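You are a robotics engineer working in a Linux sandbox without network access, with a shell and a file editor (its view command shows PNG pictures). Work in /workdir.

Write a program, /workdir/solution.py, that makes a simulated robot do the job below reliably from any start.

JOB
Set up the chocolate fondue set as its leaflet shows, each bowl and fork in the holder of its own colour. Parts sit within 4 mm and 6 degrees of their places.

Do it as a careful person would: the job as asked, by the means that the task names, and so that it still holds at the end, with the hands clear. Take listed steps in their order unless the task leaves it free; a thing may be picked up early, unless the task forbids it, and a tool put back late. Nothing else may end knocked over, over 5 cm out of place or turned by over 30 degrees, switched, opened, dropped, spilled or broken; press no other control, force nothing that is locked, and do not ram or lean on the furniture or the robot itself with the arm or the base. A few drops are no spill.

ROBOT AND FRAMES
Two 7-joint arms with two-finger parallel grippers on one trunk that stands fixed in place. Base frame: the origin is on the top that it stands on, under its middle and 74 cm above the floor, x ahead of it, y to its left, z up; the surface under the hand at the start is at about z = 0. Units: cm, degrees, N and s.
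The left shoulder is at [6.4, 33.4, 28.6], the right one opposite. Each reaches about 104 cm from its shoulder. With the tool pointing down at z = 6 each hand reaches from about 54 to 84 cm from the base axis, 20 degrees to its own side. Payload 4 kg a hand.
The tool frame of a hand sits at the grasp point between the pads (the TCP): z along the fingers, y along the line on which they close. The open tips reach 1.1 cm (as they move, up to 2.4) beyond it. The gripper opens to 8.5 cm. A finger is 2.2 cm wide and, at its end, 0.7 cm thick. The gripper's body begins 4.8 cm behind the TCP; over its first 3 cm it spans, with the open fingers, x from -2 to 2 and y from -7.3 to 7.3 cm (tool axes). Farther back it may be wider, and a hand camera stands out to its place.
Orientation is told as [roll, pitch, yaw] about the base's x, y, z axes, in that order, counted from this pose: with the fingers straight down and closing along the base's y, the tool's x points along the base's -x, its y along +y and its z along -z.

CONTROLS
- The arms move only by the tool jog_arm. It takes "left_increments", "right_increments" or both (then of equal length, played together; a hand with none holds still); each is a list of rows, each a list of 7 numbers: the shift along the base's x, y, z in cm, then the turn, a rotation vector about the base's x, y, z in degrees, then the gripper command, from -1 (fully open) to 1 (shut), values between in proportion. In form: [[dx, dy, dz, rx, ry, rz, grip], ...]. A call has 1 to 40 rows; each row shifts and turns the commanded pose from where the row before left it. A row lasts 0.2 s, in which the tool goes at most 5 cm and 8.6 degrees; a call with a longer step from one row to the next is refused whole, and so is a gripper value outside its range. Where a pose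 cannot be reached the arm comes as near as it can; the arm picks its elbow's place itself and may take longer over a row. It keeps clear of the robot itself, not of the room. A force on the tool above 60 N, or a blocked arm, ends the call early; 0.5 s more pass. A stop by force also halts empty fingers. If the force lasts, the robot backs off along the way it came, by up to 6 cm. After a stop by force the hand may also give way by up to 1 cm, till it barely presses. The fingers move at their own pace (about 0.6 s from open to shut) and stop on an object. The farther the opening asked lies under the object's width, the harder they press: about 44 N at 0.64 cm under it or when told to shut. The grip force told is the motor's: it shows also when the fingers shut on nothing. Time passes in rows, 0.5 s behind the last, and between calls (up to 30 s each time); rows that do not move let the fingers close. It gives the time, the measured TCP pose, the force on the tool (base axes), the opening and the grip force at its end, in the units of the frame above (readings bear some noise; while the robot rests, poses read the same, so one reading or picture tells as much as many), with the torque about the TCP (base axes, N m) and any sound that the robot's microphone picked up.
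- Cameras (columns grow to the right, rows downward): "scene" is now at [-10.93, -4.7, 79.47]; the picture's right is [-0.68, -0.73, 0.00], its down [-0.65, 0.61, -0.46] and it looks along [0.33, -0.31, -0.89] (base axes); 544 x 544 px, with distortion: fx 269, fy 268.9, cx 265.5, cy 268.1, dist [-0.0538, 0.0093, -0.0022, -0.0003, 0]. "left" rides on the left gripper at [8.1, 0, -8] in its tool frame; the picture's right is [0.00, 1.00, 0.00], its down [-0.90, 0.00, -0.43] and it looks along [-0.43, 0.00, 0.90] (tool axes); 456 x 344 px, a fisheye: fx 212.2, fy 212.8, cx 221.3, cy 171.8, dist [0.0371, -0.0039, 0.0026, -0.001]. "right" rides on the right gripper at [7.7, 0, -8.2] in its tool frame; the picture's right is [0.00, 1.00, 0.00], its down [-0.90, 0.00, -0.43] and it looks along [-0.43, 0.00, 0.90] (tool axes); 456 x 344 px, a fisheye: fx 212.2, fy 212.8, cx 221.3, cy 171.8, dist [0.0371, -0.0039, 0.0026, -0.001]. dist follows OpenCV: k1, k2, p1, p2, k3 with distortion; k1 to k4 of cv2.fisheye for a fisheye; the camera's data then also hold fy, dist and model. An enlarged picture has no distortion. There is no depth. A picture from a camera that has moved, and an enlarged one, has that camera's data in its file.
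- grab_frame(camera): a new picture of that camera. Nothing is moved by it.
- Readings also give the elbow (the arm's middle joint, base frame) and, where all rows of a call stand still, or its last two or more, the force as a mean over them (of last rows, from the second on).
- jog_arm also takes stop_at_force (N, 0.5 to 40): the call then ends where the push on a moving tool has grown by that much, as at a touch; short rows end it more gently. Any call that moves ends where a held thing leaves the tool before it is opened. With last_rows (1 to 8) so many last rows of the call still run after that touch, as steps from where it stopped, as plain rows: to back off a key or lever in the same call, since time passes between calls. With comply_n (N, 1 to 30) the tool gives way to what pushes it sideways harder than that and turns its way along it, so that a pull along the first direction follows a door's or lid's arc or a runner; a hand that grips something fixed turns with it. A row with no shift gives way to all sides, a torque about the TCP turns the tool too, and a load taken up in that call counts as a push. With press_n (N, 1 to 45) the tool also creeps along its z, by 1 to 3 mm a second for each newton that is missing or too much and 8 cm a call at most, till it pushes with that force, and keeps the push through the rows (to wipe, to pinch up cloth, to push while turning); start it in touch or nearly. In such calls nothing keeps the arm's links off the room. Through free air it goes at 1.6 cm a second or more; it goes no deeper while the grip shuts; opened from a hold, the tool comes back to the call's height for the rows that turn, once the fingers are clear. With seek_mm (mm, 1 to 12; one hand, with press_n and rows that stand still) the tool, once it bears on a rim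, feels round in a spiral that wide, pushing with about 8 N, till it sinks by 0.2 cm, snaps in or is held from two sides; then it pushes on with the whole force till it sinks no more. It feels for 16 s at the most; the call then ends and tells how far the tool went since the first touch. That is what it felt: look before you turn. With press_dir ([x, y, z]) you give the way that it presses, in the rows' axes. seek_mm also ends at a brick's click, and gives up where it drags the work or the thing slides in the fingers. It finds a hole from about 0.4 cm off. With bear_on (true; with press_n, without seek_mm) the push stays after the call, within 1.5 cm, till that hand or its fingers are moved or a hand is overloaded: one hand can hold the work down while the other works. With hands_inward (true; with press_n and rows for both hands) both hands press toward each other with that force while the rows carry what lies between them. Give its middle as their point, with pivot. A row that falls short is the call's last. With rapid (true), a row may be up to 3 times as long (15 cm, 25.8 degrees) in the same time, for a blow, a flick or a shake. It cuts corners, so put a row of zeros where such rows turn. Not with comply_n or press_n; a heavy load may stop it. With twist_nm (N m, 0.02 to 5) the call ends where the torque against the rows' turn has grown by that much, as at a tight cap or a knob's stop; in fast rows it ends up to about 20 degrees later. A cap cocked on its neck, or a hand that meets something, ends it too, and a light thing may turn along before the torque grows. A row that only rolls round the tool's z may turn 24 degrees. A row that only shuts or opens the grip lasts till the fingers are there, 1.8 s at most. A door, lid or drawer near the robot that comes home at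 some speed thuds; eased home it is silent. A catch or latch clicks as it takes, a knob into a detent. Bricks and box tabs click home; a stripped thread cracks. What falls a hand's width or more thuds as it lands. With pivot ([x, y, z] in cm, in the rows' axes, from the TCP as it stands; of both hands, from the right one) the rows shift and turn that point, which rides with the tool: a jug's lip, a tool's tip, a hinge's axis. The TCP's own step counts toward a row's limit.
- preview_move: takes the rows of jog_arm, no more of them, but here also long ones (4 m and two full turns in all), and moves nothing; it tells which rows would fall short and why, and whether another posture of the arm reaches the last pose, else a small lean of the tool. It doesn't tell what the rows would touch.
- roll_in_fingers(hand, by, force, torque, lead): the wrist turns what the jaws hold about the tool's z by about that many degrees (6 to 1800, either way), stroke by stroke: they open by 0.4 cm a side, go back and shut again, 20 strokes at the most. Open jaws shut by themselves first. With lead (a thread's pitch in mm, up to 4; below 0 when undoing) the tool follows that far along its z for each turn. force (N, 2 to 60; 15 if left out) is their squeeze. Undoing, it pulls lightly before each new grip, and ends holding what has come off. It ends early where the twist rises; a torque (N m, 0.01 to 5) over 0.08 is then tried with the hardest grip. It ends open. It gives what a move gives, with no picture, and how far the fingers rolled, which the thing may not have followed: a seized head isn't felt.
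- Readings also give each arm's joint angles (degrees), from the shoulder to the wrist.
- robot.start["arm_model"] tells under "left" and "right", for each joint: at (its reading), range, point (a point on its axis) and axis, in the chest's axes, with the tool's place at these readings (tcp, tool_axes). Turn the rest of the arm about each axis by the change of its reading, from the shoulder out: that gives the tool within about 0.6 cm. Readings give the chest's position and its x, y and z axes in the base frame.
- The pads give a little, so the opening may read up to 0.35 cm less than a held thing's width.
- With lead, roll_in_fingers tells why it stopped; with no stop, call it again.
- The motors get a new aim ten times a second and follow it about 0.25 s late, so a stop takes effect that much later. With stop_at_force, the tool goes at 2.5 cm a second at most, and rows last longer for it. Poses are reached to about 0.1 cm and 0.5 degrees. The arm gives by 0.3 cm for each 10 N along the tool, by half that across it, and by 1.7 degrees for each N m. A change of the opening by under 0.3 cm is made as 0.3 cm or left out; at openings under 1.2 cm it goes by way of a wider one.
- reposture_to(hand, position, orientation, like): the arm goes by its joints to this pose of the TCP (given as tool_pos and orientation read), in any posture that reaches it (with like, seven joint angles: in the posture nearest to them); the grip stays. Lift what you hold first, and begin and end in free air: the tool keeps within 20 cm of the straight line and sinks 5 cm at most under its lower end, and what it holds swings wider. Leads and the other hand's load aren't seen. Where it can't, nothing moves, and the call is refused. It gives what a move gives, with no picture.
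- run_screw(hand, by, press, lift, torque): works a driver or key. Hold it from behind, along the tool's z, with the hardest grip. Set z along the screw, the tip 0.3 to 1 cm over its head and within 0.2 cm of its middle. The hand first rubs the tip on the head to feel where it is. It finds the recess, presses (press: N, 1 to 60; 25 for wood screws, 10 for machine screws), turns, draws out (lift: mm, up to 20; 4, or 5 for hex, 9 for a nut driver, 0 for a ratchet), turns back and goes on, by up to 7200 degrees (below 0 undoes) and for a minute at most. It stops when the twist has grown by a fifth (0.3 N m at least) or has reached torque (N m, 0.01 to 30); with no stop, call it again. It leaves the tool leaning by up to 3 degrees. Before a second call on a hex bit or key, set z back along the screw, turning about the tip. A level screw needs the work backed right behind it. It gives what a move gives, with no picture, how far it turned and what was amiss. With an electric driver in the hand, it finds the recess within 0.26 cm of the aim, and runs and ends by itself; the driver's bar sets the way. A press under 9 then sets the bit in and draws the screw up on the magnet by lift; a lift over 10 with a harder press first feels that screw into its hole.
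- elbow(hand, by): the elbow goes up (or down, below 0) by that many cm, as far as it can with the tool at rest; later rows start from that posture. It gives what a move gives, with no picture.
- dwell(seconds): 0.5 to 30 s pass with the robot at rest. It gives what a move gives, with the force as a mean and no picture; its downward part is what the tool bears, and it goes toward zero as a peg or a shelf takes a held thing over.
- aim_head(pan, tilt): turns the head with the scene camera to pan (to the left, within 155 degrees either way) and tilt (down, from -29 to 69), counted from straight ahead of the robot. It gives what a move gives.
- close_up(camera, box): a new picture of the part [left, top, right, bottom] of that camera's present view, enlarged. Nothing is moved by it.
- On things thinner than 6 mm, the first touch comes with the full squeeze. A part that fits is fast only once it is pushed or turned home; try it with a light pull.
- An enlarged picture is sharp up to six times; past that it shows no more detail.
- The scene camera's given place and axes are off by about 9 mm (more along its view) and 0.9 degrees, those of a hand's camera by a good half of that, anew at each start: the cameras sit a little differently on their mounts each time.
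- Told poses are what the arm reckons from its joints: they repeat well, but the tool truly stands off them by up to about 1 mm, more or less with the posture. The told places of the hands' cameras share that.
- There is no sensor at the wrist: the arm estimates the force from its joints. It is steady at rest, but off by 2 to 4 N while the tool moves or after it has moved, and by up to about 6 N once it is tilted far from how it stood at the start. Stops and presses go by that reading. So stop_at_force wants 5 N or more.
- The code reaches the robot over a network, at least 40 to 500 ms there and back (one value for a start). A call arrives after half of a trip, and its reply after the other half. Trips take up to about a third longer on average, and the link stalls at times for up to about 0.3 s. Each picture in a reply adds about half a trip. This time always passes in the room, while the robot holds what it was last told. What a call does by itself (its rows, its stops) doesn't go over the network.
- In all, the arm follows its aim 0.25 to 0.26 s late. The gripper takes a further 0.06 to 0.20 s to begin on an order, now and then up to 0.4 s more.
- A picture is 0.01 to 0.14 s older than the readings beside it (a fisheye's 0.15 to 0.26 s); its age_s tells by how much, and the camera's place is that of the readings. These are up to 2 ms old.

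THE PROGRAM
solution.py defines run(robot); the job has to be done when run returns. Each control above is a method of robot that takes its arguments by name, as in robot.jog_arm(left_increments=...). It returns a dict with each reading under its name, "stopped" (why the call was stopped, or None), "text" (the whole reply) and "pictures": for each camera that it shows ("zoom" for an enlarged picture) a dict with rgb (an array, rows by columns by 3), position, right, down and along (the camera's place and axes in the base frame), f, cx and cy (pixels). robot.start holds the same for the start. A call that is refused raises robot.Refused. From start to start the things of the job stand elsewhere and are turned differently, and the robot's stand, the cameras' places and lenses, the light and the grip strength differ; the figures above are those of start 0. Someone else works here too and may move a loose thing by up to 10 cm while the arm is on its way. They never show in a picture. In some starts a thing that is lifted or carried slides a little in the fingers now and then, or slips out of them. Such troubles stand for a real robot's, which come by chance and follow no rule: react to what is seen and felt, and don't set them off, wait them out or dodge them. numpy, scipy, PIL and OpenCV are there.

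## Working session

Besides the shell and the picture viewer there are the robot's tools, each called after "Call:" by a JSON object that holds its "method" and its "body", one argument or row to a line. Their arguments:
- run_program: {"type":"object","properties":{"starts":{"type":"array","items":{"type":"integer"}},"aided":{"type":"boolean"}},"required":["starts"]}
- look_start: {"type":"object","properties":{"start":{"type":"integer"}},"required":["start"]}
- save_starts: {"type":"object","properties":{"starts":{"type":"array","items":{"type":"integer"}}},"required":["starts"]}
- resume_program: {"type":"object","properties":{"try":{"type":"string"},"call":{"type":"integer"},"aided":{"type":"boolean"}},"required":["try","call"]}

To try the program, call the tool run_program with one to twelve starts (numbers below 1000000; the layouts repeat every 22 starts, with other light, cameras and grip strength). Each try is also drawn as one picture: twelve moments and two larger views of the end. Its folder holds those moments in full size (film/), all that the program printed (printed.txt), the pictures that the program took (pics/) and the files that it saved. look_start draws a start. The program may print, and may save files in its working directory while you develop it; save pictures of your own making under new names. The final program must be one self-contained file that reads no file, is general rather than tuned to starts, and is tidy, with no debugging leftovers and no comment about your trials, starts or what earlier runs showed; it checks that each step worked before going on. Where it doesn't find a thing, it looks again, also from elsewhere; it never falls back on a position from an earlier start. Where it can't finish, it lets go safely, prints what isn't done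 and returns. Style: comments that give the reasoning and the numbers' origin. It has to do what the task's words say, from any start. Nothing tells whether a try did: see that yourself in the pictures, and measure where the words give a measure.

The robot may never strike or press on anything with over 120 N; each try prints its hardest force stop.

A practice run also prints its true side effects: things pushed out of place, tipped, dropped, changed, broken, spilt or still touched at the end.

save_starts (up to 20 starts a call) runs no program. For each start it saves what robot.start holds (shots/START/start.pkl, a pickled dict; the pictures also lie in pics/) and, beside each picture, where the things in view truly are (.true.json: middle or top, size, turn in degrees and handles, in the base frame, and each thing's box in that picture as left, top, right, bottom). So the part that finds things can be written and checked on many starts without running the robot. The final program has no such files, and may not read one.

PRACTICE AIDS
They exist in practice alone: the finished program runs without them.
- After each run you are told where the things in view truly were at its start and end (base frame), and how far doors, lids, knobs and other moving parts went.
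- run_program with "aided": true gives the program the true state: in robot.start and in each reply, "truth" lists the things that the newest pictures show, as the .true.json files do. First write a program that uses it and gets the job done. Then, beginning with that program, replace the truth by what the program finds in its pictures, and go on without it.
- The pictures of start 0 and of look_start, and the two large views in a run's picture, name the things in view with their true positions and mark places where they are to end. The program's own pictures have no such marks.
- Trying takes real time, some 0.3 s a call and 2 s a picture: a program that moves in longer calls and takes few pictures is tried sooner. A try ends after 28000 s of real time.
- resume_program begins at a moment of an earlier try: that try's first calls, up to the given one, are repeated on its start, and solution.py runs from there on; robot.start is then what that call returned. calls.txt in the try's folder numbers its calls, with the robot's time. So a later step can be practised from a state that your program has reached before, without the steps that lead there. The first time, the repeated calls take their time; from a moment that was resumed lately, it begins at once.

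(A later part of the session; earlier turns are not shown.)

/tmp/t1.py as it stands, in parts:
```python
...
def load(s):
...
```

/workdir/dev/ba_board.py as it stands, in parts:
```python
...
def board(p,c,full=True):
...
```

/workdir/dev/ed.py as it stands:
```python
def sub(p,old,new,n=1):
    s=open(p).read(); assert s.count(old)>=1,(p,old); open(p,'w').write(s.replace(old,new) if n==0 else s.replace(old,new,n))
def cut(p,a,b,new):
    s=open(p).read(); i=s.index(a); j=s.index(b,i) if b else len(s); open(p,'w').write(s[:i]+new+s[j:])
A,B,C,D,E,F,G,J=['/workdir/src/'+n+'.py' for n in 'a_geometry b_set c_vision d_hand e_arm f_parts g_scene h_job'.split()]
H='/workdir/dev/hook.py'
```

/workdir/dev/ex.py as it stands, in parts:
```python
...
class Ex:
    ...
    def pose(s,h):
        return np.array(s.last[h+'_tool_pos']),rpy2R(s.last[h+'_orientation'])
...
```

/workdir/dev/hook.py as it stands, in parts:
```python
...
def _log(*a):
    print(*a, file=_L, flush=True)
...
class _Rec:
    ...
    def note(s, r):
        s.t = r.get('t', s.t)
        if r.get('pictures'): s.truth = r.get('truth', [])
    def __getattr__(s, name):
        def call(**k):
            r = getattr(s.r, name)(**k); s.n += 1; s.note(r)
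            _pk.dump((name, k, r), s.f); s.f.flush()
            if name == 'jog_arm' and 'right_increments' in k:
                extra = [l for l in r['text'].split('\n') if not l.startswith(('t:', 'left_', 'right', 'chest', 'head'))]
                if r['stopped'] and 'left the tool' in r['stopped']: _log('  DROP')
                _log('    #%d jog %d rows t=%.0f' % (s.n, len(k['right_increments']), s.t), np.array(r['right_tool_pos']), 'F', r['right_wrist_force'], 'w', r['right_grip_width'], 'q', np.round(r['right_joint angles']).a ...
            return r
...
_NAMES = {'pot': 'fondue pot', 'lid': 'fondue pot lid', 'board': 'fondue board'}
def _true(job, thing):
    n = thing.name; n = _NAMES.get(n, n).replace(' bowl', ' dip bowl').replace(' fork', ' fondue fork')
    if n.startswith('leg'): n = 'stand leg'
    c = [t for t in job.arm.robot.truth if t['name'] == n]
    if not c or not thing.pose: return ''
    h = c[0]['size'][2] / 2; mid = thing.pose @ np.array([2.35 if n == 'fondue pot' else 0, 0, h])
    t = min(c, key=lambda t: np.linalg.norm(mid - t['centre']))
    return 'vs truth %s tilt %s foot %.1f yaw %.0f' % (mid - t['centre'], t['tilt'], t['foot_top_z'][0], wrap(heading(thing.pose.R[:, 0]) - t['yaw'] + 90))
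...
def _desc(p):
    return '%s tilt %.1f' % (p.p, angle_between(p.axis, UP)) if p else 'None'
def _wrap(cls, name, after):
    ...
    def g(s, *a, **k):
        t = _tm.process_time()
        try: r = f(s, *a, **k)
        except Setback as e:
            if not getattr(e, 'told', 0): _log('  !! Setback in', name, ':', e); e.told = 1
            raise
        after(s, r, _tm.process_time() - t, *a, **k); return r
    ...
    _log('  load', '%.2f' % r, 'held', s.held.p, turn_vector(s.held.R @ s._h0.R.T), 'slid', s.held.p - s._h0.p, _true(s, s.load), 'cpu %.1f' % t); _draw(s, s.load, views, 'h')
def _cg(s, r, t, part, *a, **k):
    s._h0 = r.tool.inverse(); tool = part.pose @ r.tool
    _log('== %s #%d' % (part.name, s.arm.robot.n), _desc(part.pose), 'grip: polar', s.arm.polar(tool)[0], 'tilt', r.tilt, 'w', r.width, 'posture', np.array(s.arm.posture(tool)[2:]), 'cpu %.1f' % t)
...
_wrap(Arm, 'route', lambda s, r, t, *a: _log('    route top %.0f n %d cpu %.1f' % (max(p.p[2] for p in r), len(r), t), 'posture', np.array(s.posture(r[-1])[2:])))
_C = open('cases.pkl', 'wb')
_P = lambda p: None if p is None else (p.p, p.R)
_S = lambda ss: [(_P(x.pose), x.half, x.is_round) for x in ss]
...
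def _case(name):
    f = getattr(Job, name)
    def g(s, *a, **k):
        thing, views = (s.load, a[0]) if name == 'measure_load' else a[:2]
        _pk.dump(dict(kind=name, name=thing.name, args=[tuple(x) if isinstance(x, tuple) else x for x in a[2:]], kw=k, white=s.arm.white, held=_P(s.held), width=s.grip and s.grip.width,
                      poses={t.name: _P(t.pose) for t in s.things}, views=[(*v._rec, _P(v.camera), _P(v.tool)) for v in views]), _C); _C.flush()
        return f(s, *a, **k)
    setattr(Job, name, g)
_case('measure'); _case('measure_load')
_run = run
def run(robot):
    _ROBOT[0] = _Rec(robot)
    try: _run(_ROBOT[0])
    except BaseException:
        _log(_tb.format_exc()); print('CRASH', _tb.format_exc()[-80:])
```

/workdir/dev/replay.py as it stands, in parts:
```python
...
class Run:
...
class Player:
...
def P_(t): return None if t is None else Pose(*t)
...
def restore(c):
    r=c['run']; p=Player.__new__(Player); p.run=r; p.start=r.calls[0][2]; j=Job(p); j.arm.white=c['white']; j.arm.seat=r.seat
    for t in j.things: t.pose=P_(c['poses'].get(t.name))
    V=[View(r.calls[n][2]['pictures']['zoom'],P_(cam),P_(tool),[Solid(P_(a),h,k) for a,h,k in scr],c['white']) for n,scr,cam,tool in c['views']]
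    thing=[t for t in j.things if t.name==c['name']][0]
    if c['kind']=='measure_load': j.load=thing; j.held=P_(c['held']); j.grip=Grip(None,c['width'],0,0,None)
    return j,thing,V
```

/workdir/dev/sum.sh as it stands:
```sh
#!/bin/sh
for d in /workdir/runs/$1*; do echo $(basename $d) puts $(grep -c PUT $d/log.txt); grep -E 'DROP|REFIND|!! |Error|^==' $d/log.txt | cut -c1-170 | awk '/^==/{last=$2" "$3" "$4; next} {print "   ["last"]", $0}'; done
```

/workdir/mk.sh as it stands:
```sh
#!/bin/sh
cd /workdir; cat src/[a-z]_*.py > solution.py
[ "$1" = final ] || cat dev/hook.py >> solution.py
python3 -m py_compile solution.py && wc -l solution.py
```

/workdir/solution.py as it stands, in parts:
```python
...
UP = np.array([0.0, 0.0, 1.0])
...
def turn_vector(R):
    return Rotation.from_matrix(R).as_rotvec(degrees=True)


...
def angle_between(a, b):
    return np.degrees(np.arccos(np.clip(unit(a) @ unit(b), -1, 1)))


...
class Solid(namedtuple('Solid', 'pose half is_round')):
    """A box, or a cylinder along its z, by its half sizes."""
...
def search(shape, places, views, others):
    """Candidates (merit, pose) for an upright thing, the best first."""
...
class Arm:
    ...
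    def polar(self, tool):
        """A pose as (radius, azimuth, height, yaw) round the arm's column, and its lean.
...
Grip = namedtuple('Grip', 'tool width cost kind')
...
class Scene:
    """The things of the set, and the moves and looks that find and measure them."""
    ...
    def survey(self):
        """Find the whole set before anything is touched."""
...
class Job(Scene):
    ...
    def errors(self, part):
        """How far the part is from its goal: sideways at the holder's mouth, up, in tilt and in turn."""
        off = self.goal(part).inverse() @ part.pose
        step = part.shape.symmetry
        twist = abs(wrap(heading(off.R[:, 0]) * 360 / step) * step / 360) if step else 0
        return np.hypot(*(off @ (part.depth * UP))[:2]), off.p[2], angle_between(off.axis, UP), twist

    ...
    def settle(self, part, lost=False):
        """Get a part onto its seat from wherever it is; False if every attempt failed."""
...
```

```bash
cd /workdir; python3 - <<'E'
import sys;sys.path.insert(0,'dev')
from ed import *
sub(H,"s.t = 0\n","s.t = 0; s.drop = None\n")
sub(H,"""            r = getattr(s.r, name)(**k); s.n += 1; s.note(r)
""","""            forced = name == 'jog_arm' and s.drop
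            if forced:
                rows = k['right_increments']; at = int(s.drop[0] * len(rows)); g = 1 - 2 * (s.drop[1] + 1.2) / 8.5; s.drop = None
                k = dict(right_increments=(rows[:at] + [row[:6] + [g] for row in rows[at:at + 4]] + [[0] * 6 + [1]] * 4)[-40:])
            r = getattr(s.r, name)(**k); s.n += 1; s.note(r)
            if forced: r = dict(r, stopped='FORCED the held thing left the tool')
""")
cut(H,"def _cg(","_C = open(",'''def _cg(s, r, t, part, pose, with_placing=True):
    if not with_placing: return
    if not r[1]: return _log('== %s #%d no grip' % (part.name, s.arm.robot.n), _desc(pose), 'cpu %.1f' % t)
    tool = pose @ r[1].tool
    _log('== %s #%d' % (part.name, s.arm.robot.n), _desc(pose), 'cost %.1f' % r[0], 'polar', s.arm.polar(tool)[0], 'lean %.0f slant %.0f' % (angle_between(tool.axis, -UP), angle_between(r[1].tool.axis, -UP)), 'w', r[1].width, 'cpu %.1f' % t)
def _truths(s, part):
    n = _NAMES.get(part.name, part.name).replace(' bowl', ' dip bowl').replace(' fork', ' fondue fork')
    return [(t['centre'], t['tilt']) for t in s.arm.robot.truth if t['name'] == n or n[:3] == 'leg' == t['name'][-3:]]
_wrap(Scene, 'measure', _m); _wrap(Scene, 'measure_load', _ml); _wrap(Job, 'best_grip', _cg)
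_wrap(Scene, 'find_standing', lambda s, r, t, thing, *a, **k: _log('  find', thing.name, r, _desc(thing.pose), _true(s, thing), 'cpu %.1f' % t))
_wrap(Scene, 'find_fallen', lambda s, r, t, thing, *a, **k: _log('  REFIND', thing.name, r, '#%d' % s.arm.robot.n, _desc(thing.pose), _truths(s, thing), 'cpu %.1f' % t))
_wrap(Job, 'hover', lambda s, r, t, part, *a, **k: _log('  hover errors', np.array(s.errors(part))))
_wrap(Job, 'check_seat', lambda s, r, t, part, *a, **k: s.errors(part)[0] < 3 and _log('  SEAT', part.name, r, np.array(s.errors(part))))
_wrap(Job, 'best_resting', lambda s, r, t, part, sl: _log('  ASIDE', sl, '%.1f' % r[0], r[1] and _desc(r[1] @ s.held), 'cpu %.1f' % t))
_wrap(Job, 'settle', lambda s, r, t, part, *a, **k: _log('  PUT' if r else '  !! GAVE UP', part.name, 't=%.0f' % s.arm.robot.t))
def _tk(s, r, t, part): s._h0 = s.held
_wrap(Job, 'take', _tk)
for _n in 'travel', 'look_for': _wrap(Scene, _n, lambda *a, **k: None)
_wrap(Job, 'put', lambda *a, **k: None)
_wrap(Scene, 'calibrate', lambda s, r, t, *a: _log('  seat', s.arm.seat.p, turn_vector(s.arm.seat.R), 'board', s.board.pose.p, _true(s, s.board)))
_wrap(Arm, 'route', lambda s, r, t, *a: _log('    route top %.0f n %d cpu %.1f' % (max(p.p[2] for p in r), len(r), t)))
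_sf = search_fallen
def search_fallen(*a):
    r = _sf(*a); _log('   cands', *['%.2f %s;' % (m, _desc(p)) for m, p in r[:4]]); return r
if _FORCE:
    import re as _re
    _travel, _done = Scene.travel, set()
    def _tr(s, end):
        if s.load and _re.search(_FORCE, s.load.name) and s.load.name not in _done:
            _done.add(s.load.name)
            s.arm.robot.drop = (np.random.default_rng(int(abs(s.arm.aim.p[0]) * 1000)).uniform(0.05, 0.95), s.grip.width)
        _travel(s, end)
    Scene.travel = _tr
    ATTEMPT_YAWS = ATTEMPT_YAWS[:5]
    def _work(s):
        s.survey()
        for part in s.parts:
            if part.on and not part.on.rest or 'ring' in part.name and not all(p.rest for p in s.parts[2:5]): continue
            s.settle(part)
    Job.work = _work
''')
sub(H,"    f = getattr(Job, name)\n    def g(s, *a, **k):\n        thing, views","    f = getattr(Scene, name)\n    def g(s, *a, **k):\n        thing, views")
sub(H,"    setattr(Job, name, g)\n_case('measure'); _case('measure_load')","    setattr(Scene, name, g)\n_case('measure'); _case('measure_load'); _case('find_fallen'); _case('find_standing')")
sub(H,"width=s.grip and s.grip.width,","width=s.grip and s.grip.width, slots=[p.name for p in s.parts if p.slot], rests={p.name: _P(p.rest) for p in s.parts}, unknown=_S([s.unknown]),")
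sub(H,"_run = run\n","_run = run\n_print = print\ndef print(*a, **k):\n    if k: _print(*a, **k)\n    elif a[0].startswith(('Not done', 'The fondue', 'stopped', 'CRASH')): _print(a[0][:100]); _log(*a)\n")
sub('dev/replay.py',"j.grip=Grip(None,c['width'],0,0,None)","j.grip=Grip(None,c['width'],0,None)")
sub('dev/replay.py',"    V=[View","""    if 'slots' in c:
        for q in j.parts: q.slot=q.slot if q.name in c['slots'] else None; q.rest=P_(c['rests'][q.name])
        j.unknown,=[Solid(P_(a),h,k) for a,h,k in c['unknown']]
    V=[View""")
open('mk.sh','w').write('''#!/bin/sh
cd /workdir; cat src/[a-z]_*.py > solution.py
[ "$1" = final ] || { echo "_FORCE = '$1'"; cat dev/hook.py; } >> solution.py
python3 -m py_compile solution.py && wc -l solution.py
''')
open('dev/sum.sh','w').write('''#!/bin/sh
for d in /workdir/runs/$1*; do echo $(basename $d) puts $(grep -c PUT $d/log.txt) $(grep PUT $d/log.txt | tail -1 | sed 's/.* t=/t=/') touches $(grep -c 'jog.*force on the tool' $d/log.txt); grep -E 'DROP|REFIND|ASIDE|!! |Error|^==|SEAT.*False' $d/log.txt | sed -e 's/  */ /g' | cut -c1-${2:-170} | awk '/^==/{last=$2" "$3" "$4; next} {print "   ["last"]", $0}'; done
''')
E
./mk.sh '.'; cat > /tmp/play.py <<'E'
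# offline smoke test of the dev build: play the survey of a recorded run back
import sys,os;sys.path.insert(0,'/workdir/dev')
from replay import *
os.makedirs('/tmp/pl',exist_ok=True); p=Player(sys.argv[1]); os.chdir('/tmp/pl')
ns={}; exec(compile(open('/workdir/solution.py').read(),'solution.py','exec'),ns); ns['run'](p)
E
time python3 /tmp/play.py 014_start2; grep -v -e jog -e route /tmp/pl/log.txt | cut -c1-180 | head -50
```

```text
1583 solution.py
CRASH
  find board True [ 28.5  -51.53  -0.  ] tilt 0.0 vs truth [-0.1  -0.03 -0.  ] tilt 0 foot 0.0 yaw -0 cpu 2.0
  seat [-0.11 -0.37 -0.17] [-0.2   0.04 -0.1 ] board [ 28.68 -51.56  -0.  ] vs truth [ 0.08 -0.06 -0.  ] tilt 0 foot 0.0 yaw -0
  find rack True [ 19.58 -26.02   0.  ] tilt 0.0  cpu 4.1
  find lid True [ 38.11 -84.64   0.  ] tilt 0.0 vs truth [ 0.01 -0.04  0.  ] tilt 0 foot 0.0 yaw 30 cpu 1.2
  find pot True [  8.58 -72.31   0.  ] tilt 0.0 vs truth [0.1  0.05 0.  ] tilt 0 foot 0.0 yaw 0 cpu 3.7
  find green bowl True [ 40.36 -25.91  -0.  ] tilt 0.0 vs truth [-0.04 -0.01 -0.  ] tilt 0 foot 0.0 yaw -21 cpu 1.5
  find yellow bowl True [ 31.64 -23.25  -0.  ] tilt 0.0 vs truth [ 0.04 -0.05 -0.  ] tilt 0 foot 0.0 yaw 153 cpu 1.5
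  find red bowl True [  7.91 -43.07  -0.  ] tilt 0.0 vs truth [ 0.11  0.03 -0.  ] tilt 0 foot 0.0 yaw -112 cpu 1.5
  find blue bowl True [ 27.15 -32.76  -0.  ] tilt 0.0 vs truth [ 0.05 -0.06 -0.  ] tilt 0 foot 0.0 yaw -149 cpu 1.5
  find pot ring True [ 22.73 -81.23   0.  ] tilt 0.0 vs truth [ 0.03 -0.03  0.  ] tilt 0 foot 0.0 yaw -0 cpu 2.9
  find tea light True [ 12.92 -62.89   0.  ] tilt 0.0 vs truth [ 0.02 -0.09  0.  ] tilt 0 foot 0.0 yaw 96 cpu 1.5
  find burner cup True [ 33.7  -73.06   0.  ] tilt 0.0 vs truth [ 0.1  -0.06 -0.05] tilt 0 foot 0.0 yaw -1 cpu 1.7
== burner cup #25 [ 33.7  -73.06   0.  ] tilt 0.0 cost 3.0 polar [ 48.82 -55.33   2.98  -4.55] lean 5 slant 5 w 4.8 cpu 0.7
  measure burner cup 0.91 [ 33.68 -73.09   0.03] tilt 0.0 vs truth [ 0.08 -0.09 -0.02] tilt 0 foot 0.0 yaw -1
  measure burner cup 0.93 [ 33.68 -73.09   0.  ] tilt 0.1 vs truth [ 0.09 -0.09 -0.05] tilt 0 foot 0.0 yaw -1
  measure burner cup 0.93 [ 33.67 -73.07  -0.02] tilt 0.1 vs truth [ 0.07 -0.07 -0.07] tilt 0 foot 0.0 yaw 1
  DROP
  !! Setback in travel : FORCED the held thing left the tool
  ASIDE (0,) 0.0 [ 31. -71.  -0.] tilt 0.0 cpu 0.4
Traceback (most recent call last):
  File "solution.py", line 1581, in run
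    try: _run(_ROBOT[0])
         ~~~~^^^^^^^^^^^
  File "solution.py", line 1446, in run
    job.work()
    ~~~~~~~~^^
  File "solution.py", line 1555, in _work
    s.settle(part)
    ~~~~~~~~^^^^^^
  File "solution.py", line 1507, in g
    try: r = f(s, *a, **k)
             ~^^^^^^^^^^^^
  File "solution.py", line 1405, in settle
    self.free_hand(part)
    ~~~~~~~~~~~~~~^^^^^^
  File "solution.py", line 1383, in free_hand
    self.set_aside(part)
    ~~~~~~~~~~~~~~^^^^^^
  File "solution.py", line 1372, in set_aside
    self.travel(tool.shifted(4 * UP))
    ~~~~~~~~~~~^^^^^^^^^^^^^^^^^^^^^^
  File "solution.py", line 1548, in _tr
    _travel(s, end)
    ~~~~~~~^^^^^^^^
  File "solution.py", line 1507, in g
    try: r = f(s, *a, **k)
             ~^^^^^^^^^^^^
  File "solution.py", line 1025, in travel
  File "solution.py", line 810, in move
real	0m27.029s
user	0m26.582s
sys	0m0.592s
```

Call:
{"method": "run_program", "body": {
  "starts": [2,7],
  "aided": true
}}

```text
start 2: the program ran to its end; ended at 3211 s after 1384 calls; force stops 0; side effects: fondue fork yellow on the floor; pressed on wally- with the arm or base; picture: runs/015_start2/film.png
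truly, at the start (base frame, cm): fondue board middle [28.6, -51.5, 3.8], turned 90.0 degrees; burner cup middle [33.6, -73.0, 1.1], turned 91.0 degrees; tea light middle [12.9, -62.8, 0.8], turned -6.0 degrees; stand leg middle [19.6, -31.0, 4.6], turned 90.0 degrees; stand leg middle [19.6, -26.0, 4.6], turned 90.0 degrees; stand leg middle [19.6, -21.0, 4.6], turned 90.0 degrees; pot ring middle [22.7, -81.2, 0.9], turned 90.0 degrees; fondue pot middle [8.4, -74.7, 3.3], turned -2.0 degrees; fondue pot lid middle [38.1, -84.6, 1.8], turned 56.0 degrees; green dip bowl middle [40.4, -25.9, 1.6], turned 114.0 degrees; green fondue fork middle [14.9, -28.3, 8.5], turned 90.0 degrees; yellow dip bowl middle [31.6, -23.2, 1.6], turned -61.0 degrees; yellow fondue fork middle [14.9, -23.7, 8.5], turned 90.0 degrees; red dip bowl middle [7.8, -43.1, 1.6], turned -146.0 degrees; red fondue fork middle [14.9, -19.1, 8.5], turned 90.0 degrees; blue dip bowl middle [27.1, -32.7, 1.6], turned -129.0 degrees
truly, at the end (base frame, cm): fondue board middle [28.6, -51.5, 3.8], turned 90.0 degrees; burner cup middle [28.6, -51.6, 2.7], turned 150.0 degrees; tea light middle [28.6, -51.6, 3.8], turned 55.0 degrees; stand leg middle [21.0, -35.0, 1.4], turned 64.0 degrees; stand leg middle [23.4, -51.5, 5.4], turned 36.0 degrees; stand leg middle [31.2, -56.0, 5.4], turned -9.0 degrees; pot ring middle [22.7, -81.2, 0.9], turned 90.0 degrees; fondue pot middle [8.4, -74.7, 3.3], turned -2.0 degrees; fondue pot lid middle [38.1, -84.6, 1.8], turned 56.0 degrees; green dip bowl middle [36.3, -42.1, 3.2], turned 33.0 degrees; green fondue fork middle [33.0, -31.4, 0.6], turned 107.0 degrees; yellow dip bowl middle [31.1, -27.1, 2.7], turned 90.0 degrees; red dip bowl middle [36.2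, -61.1, 3.2], turned -99.0 degrees; red fondue fork middle [33.6, -64.8, 1.8], turned -128.0 degrees; blue dip bowl middle [21.2, -61.0, 3.2], turned 125.0 degrees; blue fondue fork middle [30.6, -48.2, 2.2], turned -145.0 degrees
Not done: leg 1, pot ring, yellow bowl, pot, lid, blue fork, red fork, yellow fork, green fork

start 7: the program ran to its end; ended at 4309 s after 1703 calls; force stops 0; side effects: fondue fork yellow on the floor; picture: runs/015_start7/film.png
truly, at the start (base frame, cm): fondue board middle [25.0, -46.5, 3.8], turned 90.0 degrees; burner cup middle [6.3, -53.2, 1.1], turned 15.0 degrees; tea light middle [40.6, -68.3, 0.8], turned 105.0 degrees; stand leg middle [27.5, -21.3, 4.6], turned 74.0 degrees; stand leg middle [28.9, -16.5, 4.6], turned 74.0 degrees; stand leg middle [30.2, -11.7, 4.6], turned 74.0 degrees; pot ring middle [23.8, -76.3, 0.9], turned 93.0 degrees; fondue pot middle [8.5, -71.2, 3.3], turned 13.0 degrees; fondue pot lid middle [39.6, -79.9, 1.8], turned 125.0 degrees; green dip bowl middle [40.9, -28.1, 1.6], turned -61.0 degrees; green fondue fork middle [23.7, -17.4, 8.5], turned 74.0 degrees; yellow dip bowl middle [41.1, -8.9, 1.6], turned -15.0 degrees; yellow fondue fork middle [24.9, -13.0, 8.5], turned 74.0 degrees; red dip bowl middle [41.8, -44.9, 1.6], turned -32.0 degrees; red fondue fork middle [26.2, -8.6, 8.5], turned 74.0 degrees; blue dip bowl middle [39.9, -18.0, 1.6], turned -29.0 degrees
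truly, at the end (base frame, cm): fondue board middle [25.0, -46.5, 3.8], turned 90.0 degrees; burner cup middle [25.0, -46.6, 2.7], turned 45.0 degrees; tea light middle [25.1, -46.6, 3.8], turned 129.0 degrees; stand leg middle [27.6, -51.1, 5.4], turned -176.0 degrees; stand leg middle [19.8, -46.5, 5.4], turned 9.0 degrees; stand leg middle [6.5, -74.0, 0.6], turned 66.0 degrees; pot ring middle [23.8, -76.3, 0.9], turned 93.0 degrees; fondue pot middle [8.5, -71.2, 3.3], turned 13.0 degrees; fondue pot lid middle [39.6, -79.9, 1.8], turned 125.0 degrees; green dip bowl middle [36.8, -31.1, 2.7], turned 89.0 degrees; green fondue fork middle [30.4, -22.9, 0.9], turned 18.0 degrees; yellow dip bowl middle [17.5, -37.1, 3.2], turned 177.0 degrees; yellow fondue fork middle [-3.6, 3.5, -73.4], turned -22.0 degrees; red dip bowl middle [32.5, -56.1, 3.2], turned -44.0 degrees; red fondue fork middle [26.7, -58.1, 9.3], turned 146.0 degrees; blue dip bowl middle [17.5, -56.0, 3.2], turned -49.0 degrees
Not done: leg 1, pot ring, green bowl, pot, lid, blue fork, yellow fork, green fork
```

```bash
cd /workdir; dev/sum.sh 015_start2 150 | grep -v FORCED | sed -e 's/Setback in//' | head -120
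```

```text
015_start2 puts 7 t=1855 touches 9
   [burner cup #25]  DROP
   [burner cup #25]  REFIND burner cup True #53 [ 32.32 -72.5 -0.07] tilt 3.5 [([32.3, -72.6, 1.1], 0)] cpu 30.1
   [tea light #73]  DROP
   [tea light #73]  REFIND tea light True #101 [ 21.61 -58.56 2.19] tilt 0.4 [([21.6, -58.5, 3.0], 0)] cpu 24.5
   [leg 1 #121]  DROP
   [leg 1 #121]  REFIND leg 1 False #161 None [([21.1, -35.1, 1.4], 90), ([19.6, -26.0, 4.6], 0), ([19.6, -21.0, 4.6], 0)] cpu 34.4
   [leg 1 #121]  REFIND leg 1 True #185 [ 17.79 -33.45 1.38] tilt 90.5 [([21.1, -35.1, 1.4], 90), ([19.6, -26.0, 4.6], 0), ([19.6, -21.0, 4.6], 0)] cpu 95.4
   [leg 1 #185]  !!  take : there is no room to take it
   [leg 1 #185]  REFIND leg 1 True #203 [ 17.8 -33.43 1.33] tilt 90.5 [([21.1, -35.1, 1.4], 90), ([19.6, -26.0, 4.6], 0), ([19.6, -21.0, 4.6], 0)] cpu 30.1
   [leg 1 #203]  !!  take : there is no room to take it
   [leg 1 #203]  REFIND leg 1 True #227 [ 17.76 -33.85 -0.02] tilt 78.2 [([21.1, -35.1, 1.4], 90), ([19.6, -26.0, 4.6], 0), ([19.6, -21.0, 4.6], 0)] cpu 31.4
   [leg 1 #227]  !!  take : there is no room to take it
   [leg 1 #227]  REFIND leg 1 True #245 [ 17.8 -33.45 1.34] tilt 90.5 [([21.1, -35.1, 1.4], 90), ([19.6, -26.0, 4.6], 0), ([19.6, -21.0, 4.6], 0)] cpu 31.1
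   [leg 1 #245]  !!  take : there is no room to take it
   [leg 1 #245]  !! GAVE UP leg 1 t=642
   [leg 2 #248]  DROP
   [leg 2 #248]  REFIND leg 2 True #276 [ 19.58 -26.06 0.75] tilt 0.1 [([21.1, -35.1, 1.4], 90), ([19.6, -26.1, 4.6], 0), ([19.6, -21.0, 4.6], 0)] cpu 32.6
   [leg 3 #296]  DROP
   [leg 3 #296]  REFIND leg 3 True #324 [ 27.68 -24.38 0.48] tilt 81.7 [([21.0, -35.1, 1.4], 90), ([23.4, -51.5, 5.4], 0), ([24.2, -22.8, 1.1], 98)] cpu 31.5
   [leg 3 #324]  !!  hover : there is no room to set it in as it is held
   [leg 3 #324]  ASIDE (90, -90) 8.3 [ 34.75 -71. 0.6 ] tilt 90.0 cpu 3.1
   [leg 3 #324]  REFIND leg 3 False #367 None [([21.0, -35.1, 1.4], 90), ([23.4, -51.5, 5.4], 0), ([30.9, -71.1, 0.6], 90)] cpu 25.0
   [leg 3 #324]  REFIND leg 3 True #391 [ 27.07 -71.13 0.44] tilt 90.2 [([21.0, -35.1, 1.4], 90), ([23.4, -51.5, 5.4], 0), ([30.9, -71.1, 0.6], 90)] cpu 87.1
   [leg 3 #391]  !!  take : there is no room to take it
   [leg 3 #391]  REFIND leg 3 False #421 None [([21.0, -35.1, 1.4], 90), ([23.4, -51.5, 5.4], 0), ([30.9, -71.1, 0.6], 90)] cpu 24.0
   [leg 3 #391]  REFIND leg 3 True #445 [ 34.75 -71.18 0.51] tilt 91.3 [([21.0, -35.1, 1.4], 90), ([23.4, -51.5, 5.4], 0), ([30.9, -71.1, 0.6], 90)] cpu 87.2
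   [blue bowl #467]  DROP
   [blue bowl #467]  REFIND blue bowl True #495 [ 20.61 -52.56 2.46] tilt 21.8 [([20.0, -52.7, 4.0], 22)] cpu 14.5
   [red bowl #515]  DROP
   [red bowl #515]  REFIND red bowl True #543 [ 8.25 -43.44 -0.08] tilt 0.2 [([8.2, -43.4, 1.6], 0)] cpu 15.9
   [yellow bowl #563]  DROP
   [yellow bowl #563]  REFIND yellow bowl True #591 [ 21.58 -41.14 -1.07] tilt 6.1 [([0.9, -76.6, 2.7], 90)] cpu 27.4
   [yellow bowl #563]  SEAT yellow bowl False [ 0.87 -2.67 6.15 0. ]
   [yellow bowl #591]  !!  take : there is no room to take it
   [yellow bowl #591]  REFIND yellow bowl False #621 None [([0.9, -76.6, 2.7], 90)] cpu 29.7
   [yellow bowl #591]  !!  travel : stopped in row 20 (right hand): the arm was blocked (upper arm on something outside); the commanded pose is now the measured o
   [yellow bowl #591]  REFIND yellow bowl True #661 [ 2.53 -76.91 2.68] tilt 90.2 [([0.9, -76.6, 2.7], 90)] cpu 18.0
   [yellow bowl #661]  !!  travel : stopped in row 3 (right hand): the arm was blocked (upper arm on something outside); the commanded pose is now the measured on
   [yellow bowl #661]  REFIND yellow bowl True #686 [ -0.67 -76.32 2.76] tilt 88.9 [([0.9, -76.6, 2.7], 90)] cpu 18.7
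   [yellow bowl #686]  !!  hover : there is no room to set it in as it is held
   [yellow bowl #686]  ASIDE (0,) inf None cpu 0.1
   [yellow bowl #686]  ASIDE (90, -90) 5.7 [ 29.4 -29. 2.7] tilt 90.0 cpu 3.1
   [yellow bowl #686]  !! GAVE UP yellow bowl t=1769
   [green bowl #703]  DROP
   [green bowl #703]  REFIND green bowl True #731 [ 39.69 -35.45 -0.11] tilt 0.3 [([39.6, -35.5, 1.6], 0)] cpu 11.8
   [blue fork #751]  DROP
   [blue fork #751]  REFIND blue fork False #791 None [] cpu 40.2
   [blue fork #751]  !!  travel : stopped in row 8 (right hand): the arm was blocked (upper arm on something outside); the commanded pose is now the measured on
   [blue fork #751]  !!  travel : stopped in row 8 (right hand): the arm was blocked (upper arm on something outside); the commanded pose is now the measured on
   [blue fork #751]  REFIND blue fork False #865 None [] cpu 85.9
   [blue fork #751]  !!  travel : the arm fell short
   [blue fork #751]  !!  travel : stopped in row 8 (right hand): the arm was blocked (upper arm on something outside); the commanded pose is now the measured on
   [blue fork #751]  !! GAVE UP blue fork t=2157
   [red fork #900]  DROP
   [red fork #900]  REFIND red fork True #928 [28.99 -9.21 0.55] tilt 90.2 [([33.5, -15.5, 0.6], 90)] cpu 20.6
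   [red fork #928]  !!  put : it does not sit right
   [red fork #928]  REFIND red fork False #1007 None [([33.6, -64.8, 1.8], 99)] cpu 37.0
   [red fork #928]  !!  travel : stopped in row 8 (right hand): the arm was blocked (upper arm on something outside); the commanded pose is now the measured on
   [red fork #928]  !!  travel : stopped in row 8 (right hand): the arm was blocked (upper arm on something outside); the commanded pose is now the measured on
   [red fork #928]  !!  travel : stopped in row 8 (right hand): the arm was blocked (upper arm on something outside); the commanded pose is now the measured on
   [red fork #928]  !! GAVE UP red fork t=2491
   [yellow fork #1064]  DROP
   [yellow fork #1064]  REFIND yellow fork False #1098 None [([17.1, -23.3, -73.4], 90)] cpu 45.1
   [yellow fork #1064]  REFIND yellow fork True #1122 [ 31.86 -46.14 -3.32] tilt 66.3 [([17.1, -23.3, -73.4], 90)] cpu 148.9
   [yellow fork #1122]  !!  take : it is not where it was
   [yellow fork #1122]  REFIND yellow fork False #1149 None [([17.1, -23.3, -73.4], 90)] cpu 40.5
   [yellow fork #1122]  REFIND yellow fork True #1173 [ 32.24 -45.47 -2.98] tilt 69.8 [([17.1, -23.3, -73.4], 90)] cpu 141.8
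   [yellow fork #1173]  !!  take : there is no room to take it
   [yellow fork #1173]  REFIND yellow fork False #1197 None [([17.1, -23.3, -73.4], 90)] cpu 40.9
   [yellow fork #1173]  REFIND yellow fork False #1233 None [([17.1, -23.3, -73.4], 90)] cpu 146.4
   [yellow fork #1173]  !!  travel : the arm fell short
   [yellow fork #1173]  !!  travel : stopped in row 8 (right hand): the arm was blocked (upper arm on something outside); the commanded pose is now the measured on
   [yellow fork #1173]  !! GAVE UP yellow fork t=2999
   [green fork #1268]  DROP
   [green fork #1268]  REFIND green fork False #1308 None [([33.0, -31.4, 0.6], 90)] cpu 34.2
   [green fork #1268]  !!  travel : stopped in row 8 (right hand): the arm was blocked (upper arm on something outside); the commanded pose is now the measured on
   [green fork #1268]  !!  travel : stopped in row 8 (right hand): the arm was blocked (upper arm on something outside); the commanded pose is now the measured on
   [green fork #1268]  !!  travel : stopped in row 8 (right hand): the arm was blocked (upper arm on something outside); the commanded pose is now the measured on
   [green fork #1268]  !!  travel : stopped in row 8 (right hand): the arm was blocked (upper arm on something outside); the commanded pose is now the measured on
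   [green fork #1268]  !! GAVE UP green fork t=3211
```

```bash
cd /workdir; dev/sum.sh 015_start7 400 | grep -v -e FORCED -e DROP | sed -e 's/Setback in//' -e 's/(\[2[0-9.]*, -[12][0-9.]*, 4.6\], 0)//g' -e 's/(\[30.2, -11.7, 4.6\], 0)//' -e 's/([^()]*5.4\], 0)//g' -e 's/; the comm.*//' -e 's/stopped in row [0-9]* (right hand)://' | cut -c1-140 | head -120; cat > /tmp/bl.py <<'E'
import sys;sys.path.insert(0,'/workdir/dev')
from replay import *
for d in sys.argv[1:]:
    r=Run(d); E=[]
    for i,(n,k,x) in enumerate(r.calls):
        if 'right_elbow' in x: E.append(x['right_elbow'])
        if x.get('stopped') and 'blocked' in x['stopped'] and i<900: print(d,i,x['right_tool_pos'],x['right_orientation'],'elbow',x['right_elbow'],'q',x['right_joint angles'])
    E=np.array(E); print(d,'elbow x min',np.sort(E[:,0])[[0,5,20]],'y min',E[:,1].min())
E
python3 /tmp/bl.py 015_start2 015_start7 014_start0 014_start2 014_start3 014_start4 014_start5
```

```text
015_start7 puts 8 t=3137 touches 13
   [burner cup #25]  REFIND burner cup True #53 [ 7.83 -53.53 -0.04] tilt 0.6 [([7.8, -53.5, 1.1], 0)] cpu 31.5
   [tea light #73]  REFIND tea light True #101 [ 27.38 -49.06 3.51] tilt 7.2 [([27.4, -49.1, 4.4], 7)] cpu 24.6
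   [leg 1 #121]  REFIND leg 1 True #149 [ 35.16 -28.77 0.58] tilt 90.0 [([38.0, -26.2, 0.6], 90), , ] cpu 28.7
   [leg 1 #149]  !!  hover : there is no room to set it in as it is held
   [leg 1 #149]  ASIDE (90, -90) inf None cpu 0.2
   [leg 1 #149]  ASIDE (75, -75) 4.7 [ 7.14 -81.81 0.58] tilt 75.0 cpu 3.6
   [leg 1 #149]  REFIND leg 1 False #193 None [([3.7, -79.8, 0.6], 90), , ] cpu 26.2
   [leg 1 #149]  REFIND leg 1 False #229 None [([3.7, -79.8, 0.6], 90), , ] cpu 114.8
   [leg 1 #149]  REFIND leg 1 False #262 None [([3.7, -79.8, 0.6], 90), , ] cpu 174.0
   [leg 1 #149]  !!  look_for : the leg 1 was not found
   [leg 1 #149]  REFIND leg 1 False #301 None [([3.7, -79.8, 0.6], 90), , ] cpu 59.0
   [leg 1 #149]  REFIND leg 1 False #334 None [([3.7, -79.8, 0.6], 90), , ] cpu 125.9
   [leg 1 #149]  !!  look_for : the leg 1 was not found
   [leg 1 #149]  REFIND leg 1 False #373 None [([3.7, -79.8, 0.6], 90), , ] cpu 52.4
   [leg 1 #149]  REFIND leg 1 True #394 [ 24.41 -76.83 0.23] tilt 75.2 [([3.7, -79.8, 0.6], 90), , ] cpu 109.5
   [leg 1 #394]  !!  take : it is not where it was
   [leg 1 #394]  !! GAVE UP leg 1 t=1013
   [leg 2 #400]  REFIND leg 2 True #428 [ 30.98 -41.2 1.51] tilt 0.1 [([3.7, -79.8, 0.6], 90), , ] cpu 24.2
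   [leg 3 #448]  REFIND leg 3 True #482 [ 33.88 -25.39 0.62] tilt 87.3 [([3.7, -79.8, 0.6], 90), , ([32.6, -21.8, 0.6], 90)] cpu 20.2
   [leg 3 #482]  !!  hover : there is no room to set it in as it is held
   [leg 3 #482]  ASIDE (90, -90) inf None cpu 0.2
   [leg 3 #482]  ASIDE (75, -75) 4.7 [ 7.14 -81.81 0.58] tilt 75.0 cpu 2.7
   [leg 3 #482]  REFIND leg 3 True #514 [ 2.96 -72.48 0.41] tilt 87.5 [([3.8, -79.8, 0.6], 90), , ([6.5, -74.0, 0.6], 90)] cpu 29.4
   [leg 3 #514]  !!  take : there is no room to take it
   [leg 3 #514]  REFIND leg 3 True #532 [ 7.12 -81.81 0.35] tilt 87.7 [([3.8, -79.8, 0.6], 90), , ([6.5, -74.0, 0.6], 90)] cpu 27.1
   [blue bowl #552]  REFIND blue bowl True #580 [ 23.69 -54.17 1.51] tilt 0.1 [([23.7, -54.1, 3.2], 0)] cpu 17.4
   [red bowl #600]  REFIND red bowl True #628 [ 40.29 -48.12 -0.09] tilt 0.2 [([40.3, -48.1, 1.6], 0)] cpu 13.0
   [yellow bowl #648]  REFIND yellow bowl True #682 [ 39.55 -23.24 -0.1 ] tilt 0.2 [([39.5, -23.2, 1.6], 0)] cpu 28.4
   [green bowl #703]  REFIND green bowl True #731 [ 39.37 -34.97 2.67] tilt 90.1 [([40.9, -34.5, 2.7], 90)] cpu 12.7
   [green bowl #731]  !!  hover : there is no room to set it in as it is held
   [green bowl #731]  ASIDE (0,) inf None cpu 0.1
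   [green bowl #731]  ASIDE (90, -90) 5.6 [ 37. -27.6 2.7] tilt 90.0 cpu 2.5
   [green bowl #731]  REFIND green bowl True #762 [ 37.63 -27.6 2.67] tilt 88.6 [([37.6, -26.0, 2.7], 90)] cpu 12.9
   [green bowl #762]  !!  hover : there is no room to set it in as it is held
   [green bowl #762]  ASIDE (0,) inf None cpu 0.1
   [green bowl #762]  ASIDE (90, -90) 5.6 [ 36.2 -24.61 2.67] tilt 90.0 cpu 2.6
   [green bowl #762]  REFIND green bowl True #793 [ 36.23 -24.63 2.73] tilt 90.1 [([37.0, -26.0, 2.7], 90)] cpu 12.1
   [green bowl #793]  !!  hover : there is no room to set it in as it is held
   [green bowl #793]  ASIDE (0,) inf None cpu 0.1
   [green bowl #793]  ASIDE (90, -90) 5.7 [ 35.4 -26. 2.67] tilt 90.0 cpu 2.4
   [green bowl #793]  REFIND green bowl False #836 None [([37.0, -26.0, 2.7], 92)] cpu 9.7
   [green bowl #793]  REFIND green bowl True #872 [ 35.55 -26. 2.6 ] tilt 90.6 [([37.0, -26.0, 2.7], 92)] cpu 47.3
   [green bowl #872]  !!  hover : there is no room to set it in as it is held
   [green bowl #872]  ASIDE (0,) inf None cpu 0.1
   [green bowl #872]  ASIDE (90, -90) 5.7 [ 35.4 -26. 2.7] tilt 90.0 cpu 2.5
   [green bowl #872]  !! GAVE UP green bowl t=2153
   [blue fork #888]  REFIND blue fork False #928 None [] cpu 40.8
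   [blue fork #888]  REFIND blue fork False #964 None [] cpu 139.7
   [blue fork #888]  REFIND blue fork False #997 None [] cpu 229.6
   [blue fork #888]  !!  look_for : the blue fork was not found
   [blue fork #888]  REFIND blue fork False #1036 None [] cpu 83.7
   [blue fork #888]  REFIND blue fork False #1069 None [] cpu 153.7
   [blue fork #888]  !!  look_for : the blue fork was not found
   [blue fork #888]  REFIND blue fork True #1108 [ 29.16 -54.86 2.99] tilt 99.3 [] cpu 74.6
   [blue fork #888]  SEAT blue fork False [ 1.28 1.45 99.29 0. ]
   [blue fork #1108]  SEAT blue fork False [ 0.7 -0. 1.62 0. ]
   [blue fork #1108]  !!  put : it does not sit right
   [blue fork #1108]  REFIND blue fork False #1167 None [] cpu 42.1
   [blue fork #1108]  REFIND blue fork False #1197 None [] cpu 158.9
   [blue fork #1108]  REFIND blue fork False #1224 None [] cpu 249.8
   [blue fork #1108]  !!  look_for : the blue fork was not found
   [blue fork #1108]  !! GAVE UP blue fork t=3025
   [red fork #1227]  REFIND red fork True #1255 [ 33.1 -12.31 0.64] tilt 90.6 [([39.8, -16.1, 0.6], 90)] cpu 23.6
   [yellow fork #1275]  REFIND yellow fork False #1315 None [([-3.6, 3.5, -73.4], 90)] cpu 52.9
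   [yellow fork #1275]  REFIND yellow fork False #1351 None [([-3.6, 3.5, -73.4], 90)] cpu 172.6
   [yellow fork #1275]  REFIND yellow fork False #1384 None [([-3.6, 3.5, -73.4], 90)] cpu 261.1
   [yellow fork #1275]  !!  look_for : the yellow fork was not found
   [yellow fork #1275]  REFIND yellow fork False #1423 None [([-3.6, 3.5, -73.4], 90)] cpu 113.2
   [yellow fork #1275]  REFIND yellow fork False #1456 None [([-3.6, 3.5, -73.4], 90)] cpu 194.5
   [yellow fork #1275]  !!  look_for : the yellow fork was not found
   [yellow fork #1275]  REFIND yellow fork False #1495 None [([-3.6, 3.5, -73.4], 90)] cpu 111.9
   [yellow fork #1275]  REFIND yellow fork True #1516 [ 27.91 -39.97 -3.03] tilt 58.7 [([-3.6, 3.5, -73.4], 90)] cpu 195.7
   [yellow fork #1516]  !!  take : there is no room to take it
   [yellow fork #1516]  REFIND yellow fork False #1546 None [([-3.6, 3.5, -73.4], 90)] cpu 53.8
   [yellow fork #1516]  REFIND yellow fork False #1582 None [([-3.6, 3.5, -73.4], 90)] cpu 166.7
   [yellow fork #1516]  REFIND yellow fork False #1615 None [([-3.6, 3.5, -73.4], 90)] cpu 247.1
   [yellow fork #1516]  !!  look_for : the yellow fork was not found
   [yellow fork #1516]  !! GAVE UP yellow fork t=4040
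   [green fork #1618]  REFIND green fork True #1646 [ 26.89 -16.1 1.34] tilt 93.1 [([30.4, -22.9, 0.9], 93)] cpu 28.8
   [green fork #1646]  !!  take : there is no room to take it
   [green fork #1646]  REFIND green fork True #1664 [ 26.87 -16.1 1.34] tilt 93.1 [([30.4, -22.9, 0.9], 93)] cpu 39.2
   [green fork #1664]  !!  take : there is no room to take it
   [green fork #1664]  REFIND green fork True #1682 [ 26.86 -16.09 1.26] tilt 92.5 [([30.4, -22.9, 0.9], 93)] cpu 36.6
   [green fork #1682]  !!  take : there is no room to take it
   [green fork #1682]  REFIND green fork True #1700 [ 26.97 -16.06 1.24] tilt 92.8 [([30.4, -22.9, 0.9], 93)] cpu 39.4
   [green fork #1700]  !!  take : there is no room to take it
   [green fork #1700]  !! GAVE UP green fork t=4309
015_start2 643 [0.42, -76.38, 17.83] [2.0, 0.1, 138.9] elbow [-17.39, -51.91, 57.98] q [36.3, -46.4, 102.7, 102.9, 50.1, 71.5, 11.0]
015_start2 662 [0.98, -76.37, 16.97] [1.3, 1.0, 146.6] elbow [-17.39, -51.98, 58.0] q [36.5, -46.5, 104.2, 103.7, 49.2, 69.0, 19.3]
015_start2 807 [10.71, -56.42, 32.03] [0.4, 0.5, 101.7] elbow [-19.5, -52.01, 56.09] q [35.3, -49.7, 48.0, 113.8, 36.0, 102.1, -69.5]
015_start2 826 [12.07, -56.46, 32.05] [0.0, 0.1, 101.8] elbow [-18.52, -52.3, 56.8] q [36.9, -48.5, 49.7, 113.2, 35.6, 100.6, -69.6]
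015_start2 897 [10.9, -56.51, 32.0] [-0.3, -0.1, 101.7] elbow [-19.62, -53.01, 55.41] q [36.7, -51.1, 48.0, 113.3, 36.2, 103.0, -70.4]
015_start2 elbow x min [-19.62 -19.61 -19.51] y min -71.01
015_start7 elbow x min [-15.12 -13.5   -9.19] y min -69.11
014_start0 elbow x min [-4.52 -2.52  4.1 ] y min -60.5
014_start2 elbow x min [2.2  4.2  7.41] y min -62.5
014_start3 elbow x min [1.9  2.9  4.92] y min -61.49
014_start4 elbow x min [-3.41 -1.52  0.99] y min -55.61
014_start5 elbow x min [-3.4  -1.5   0.89] y min -54.81
```

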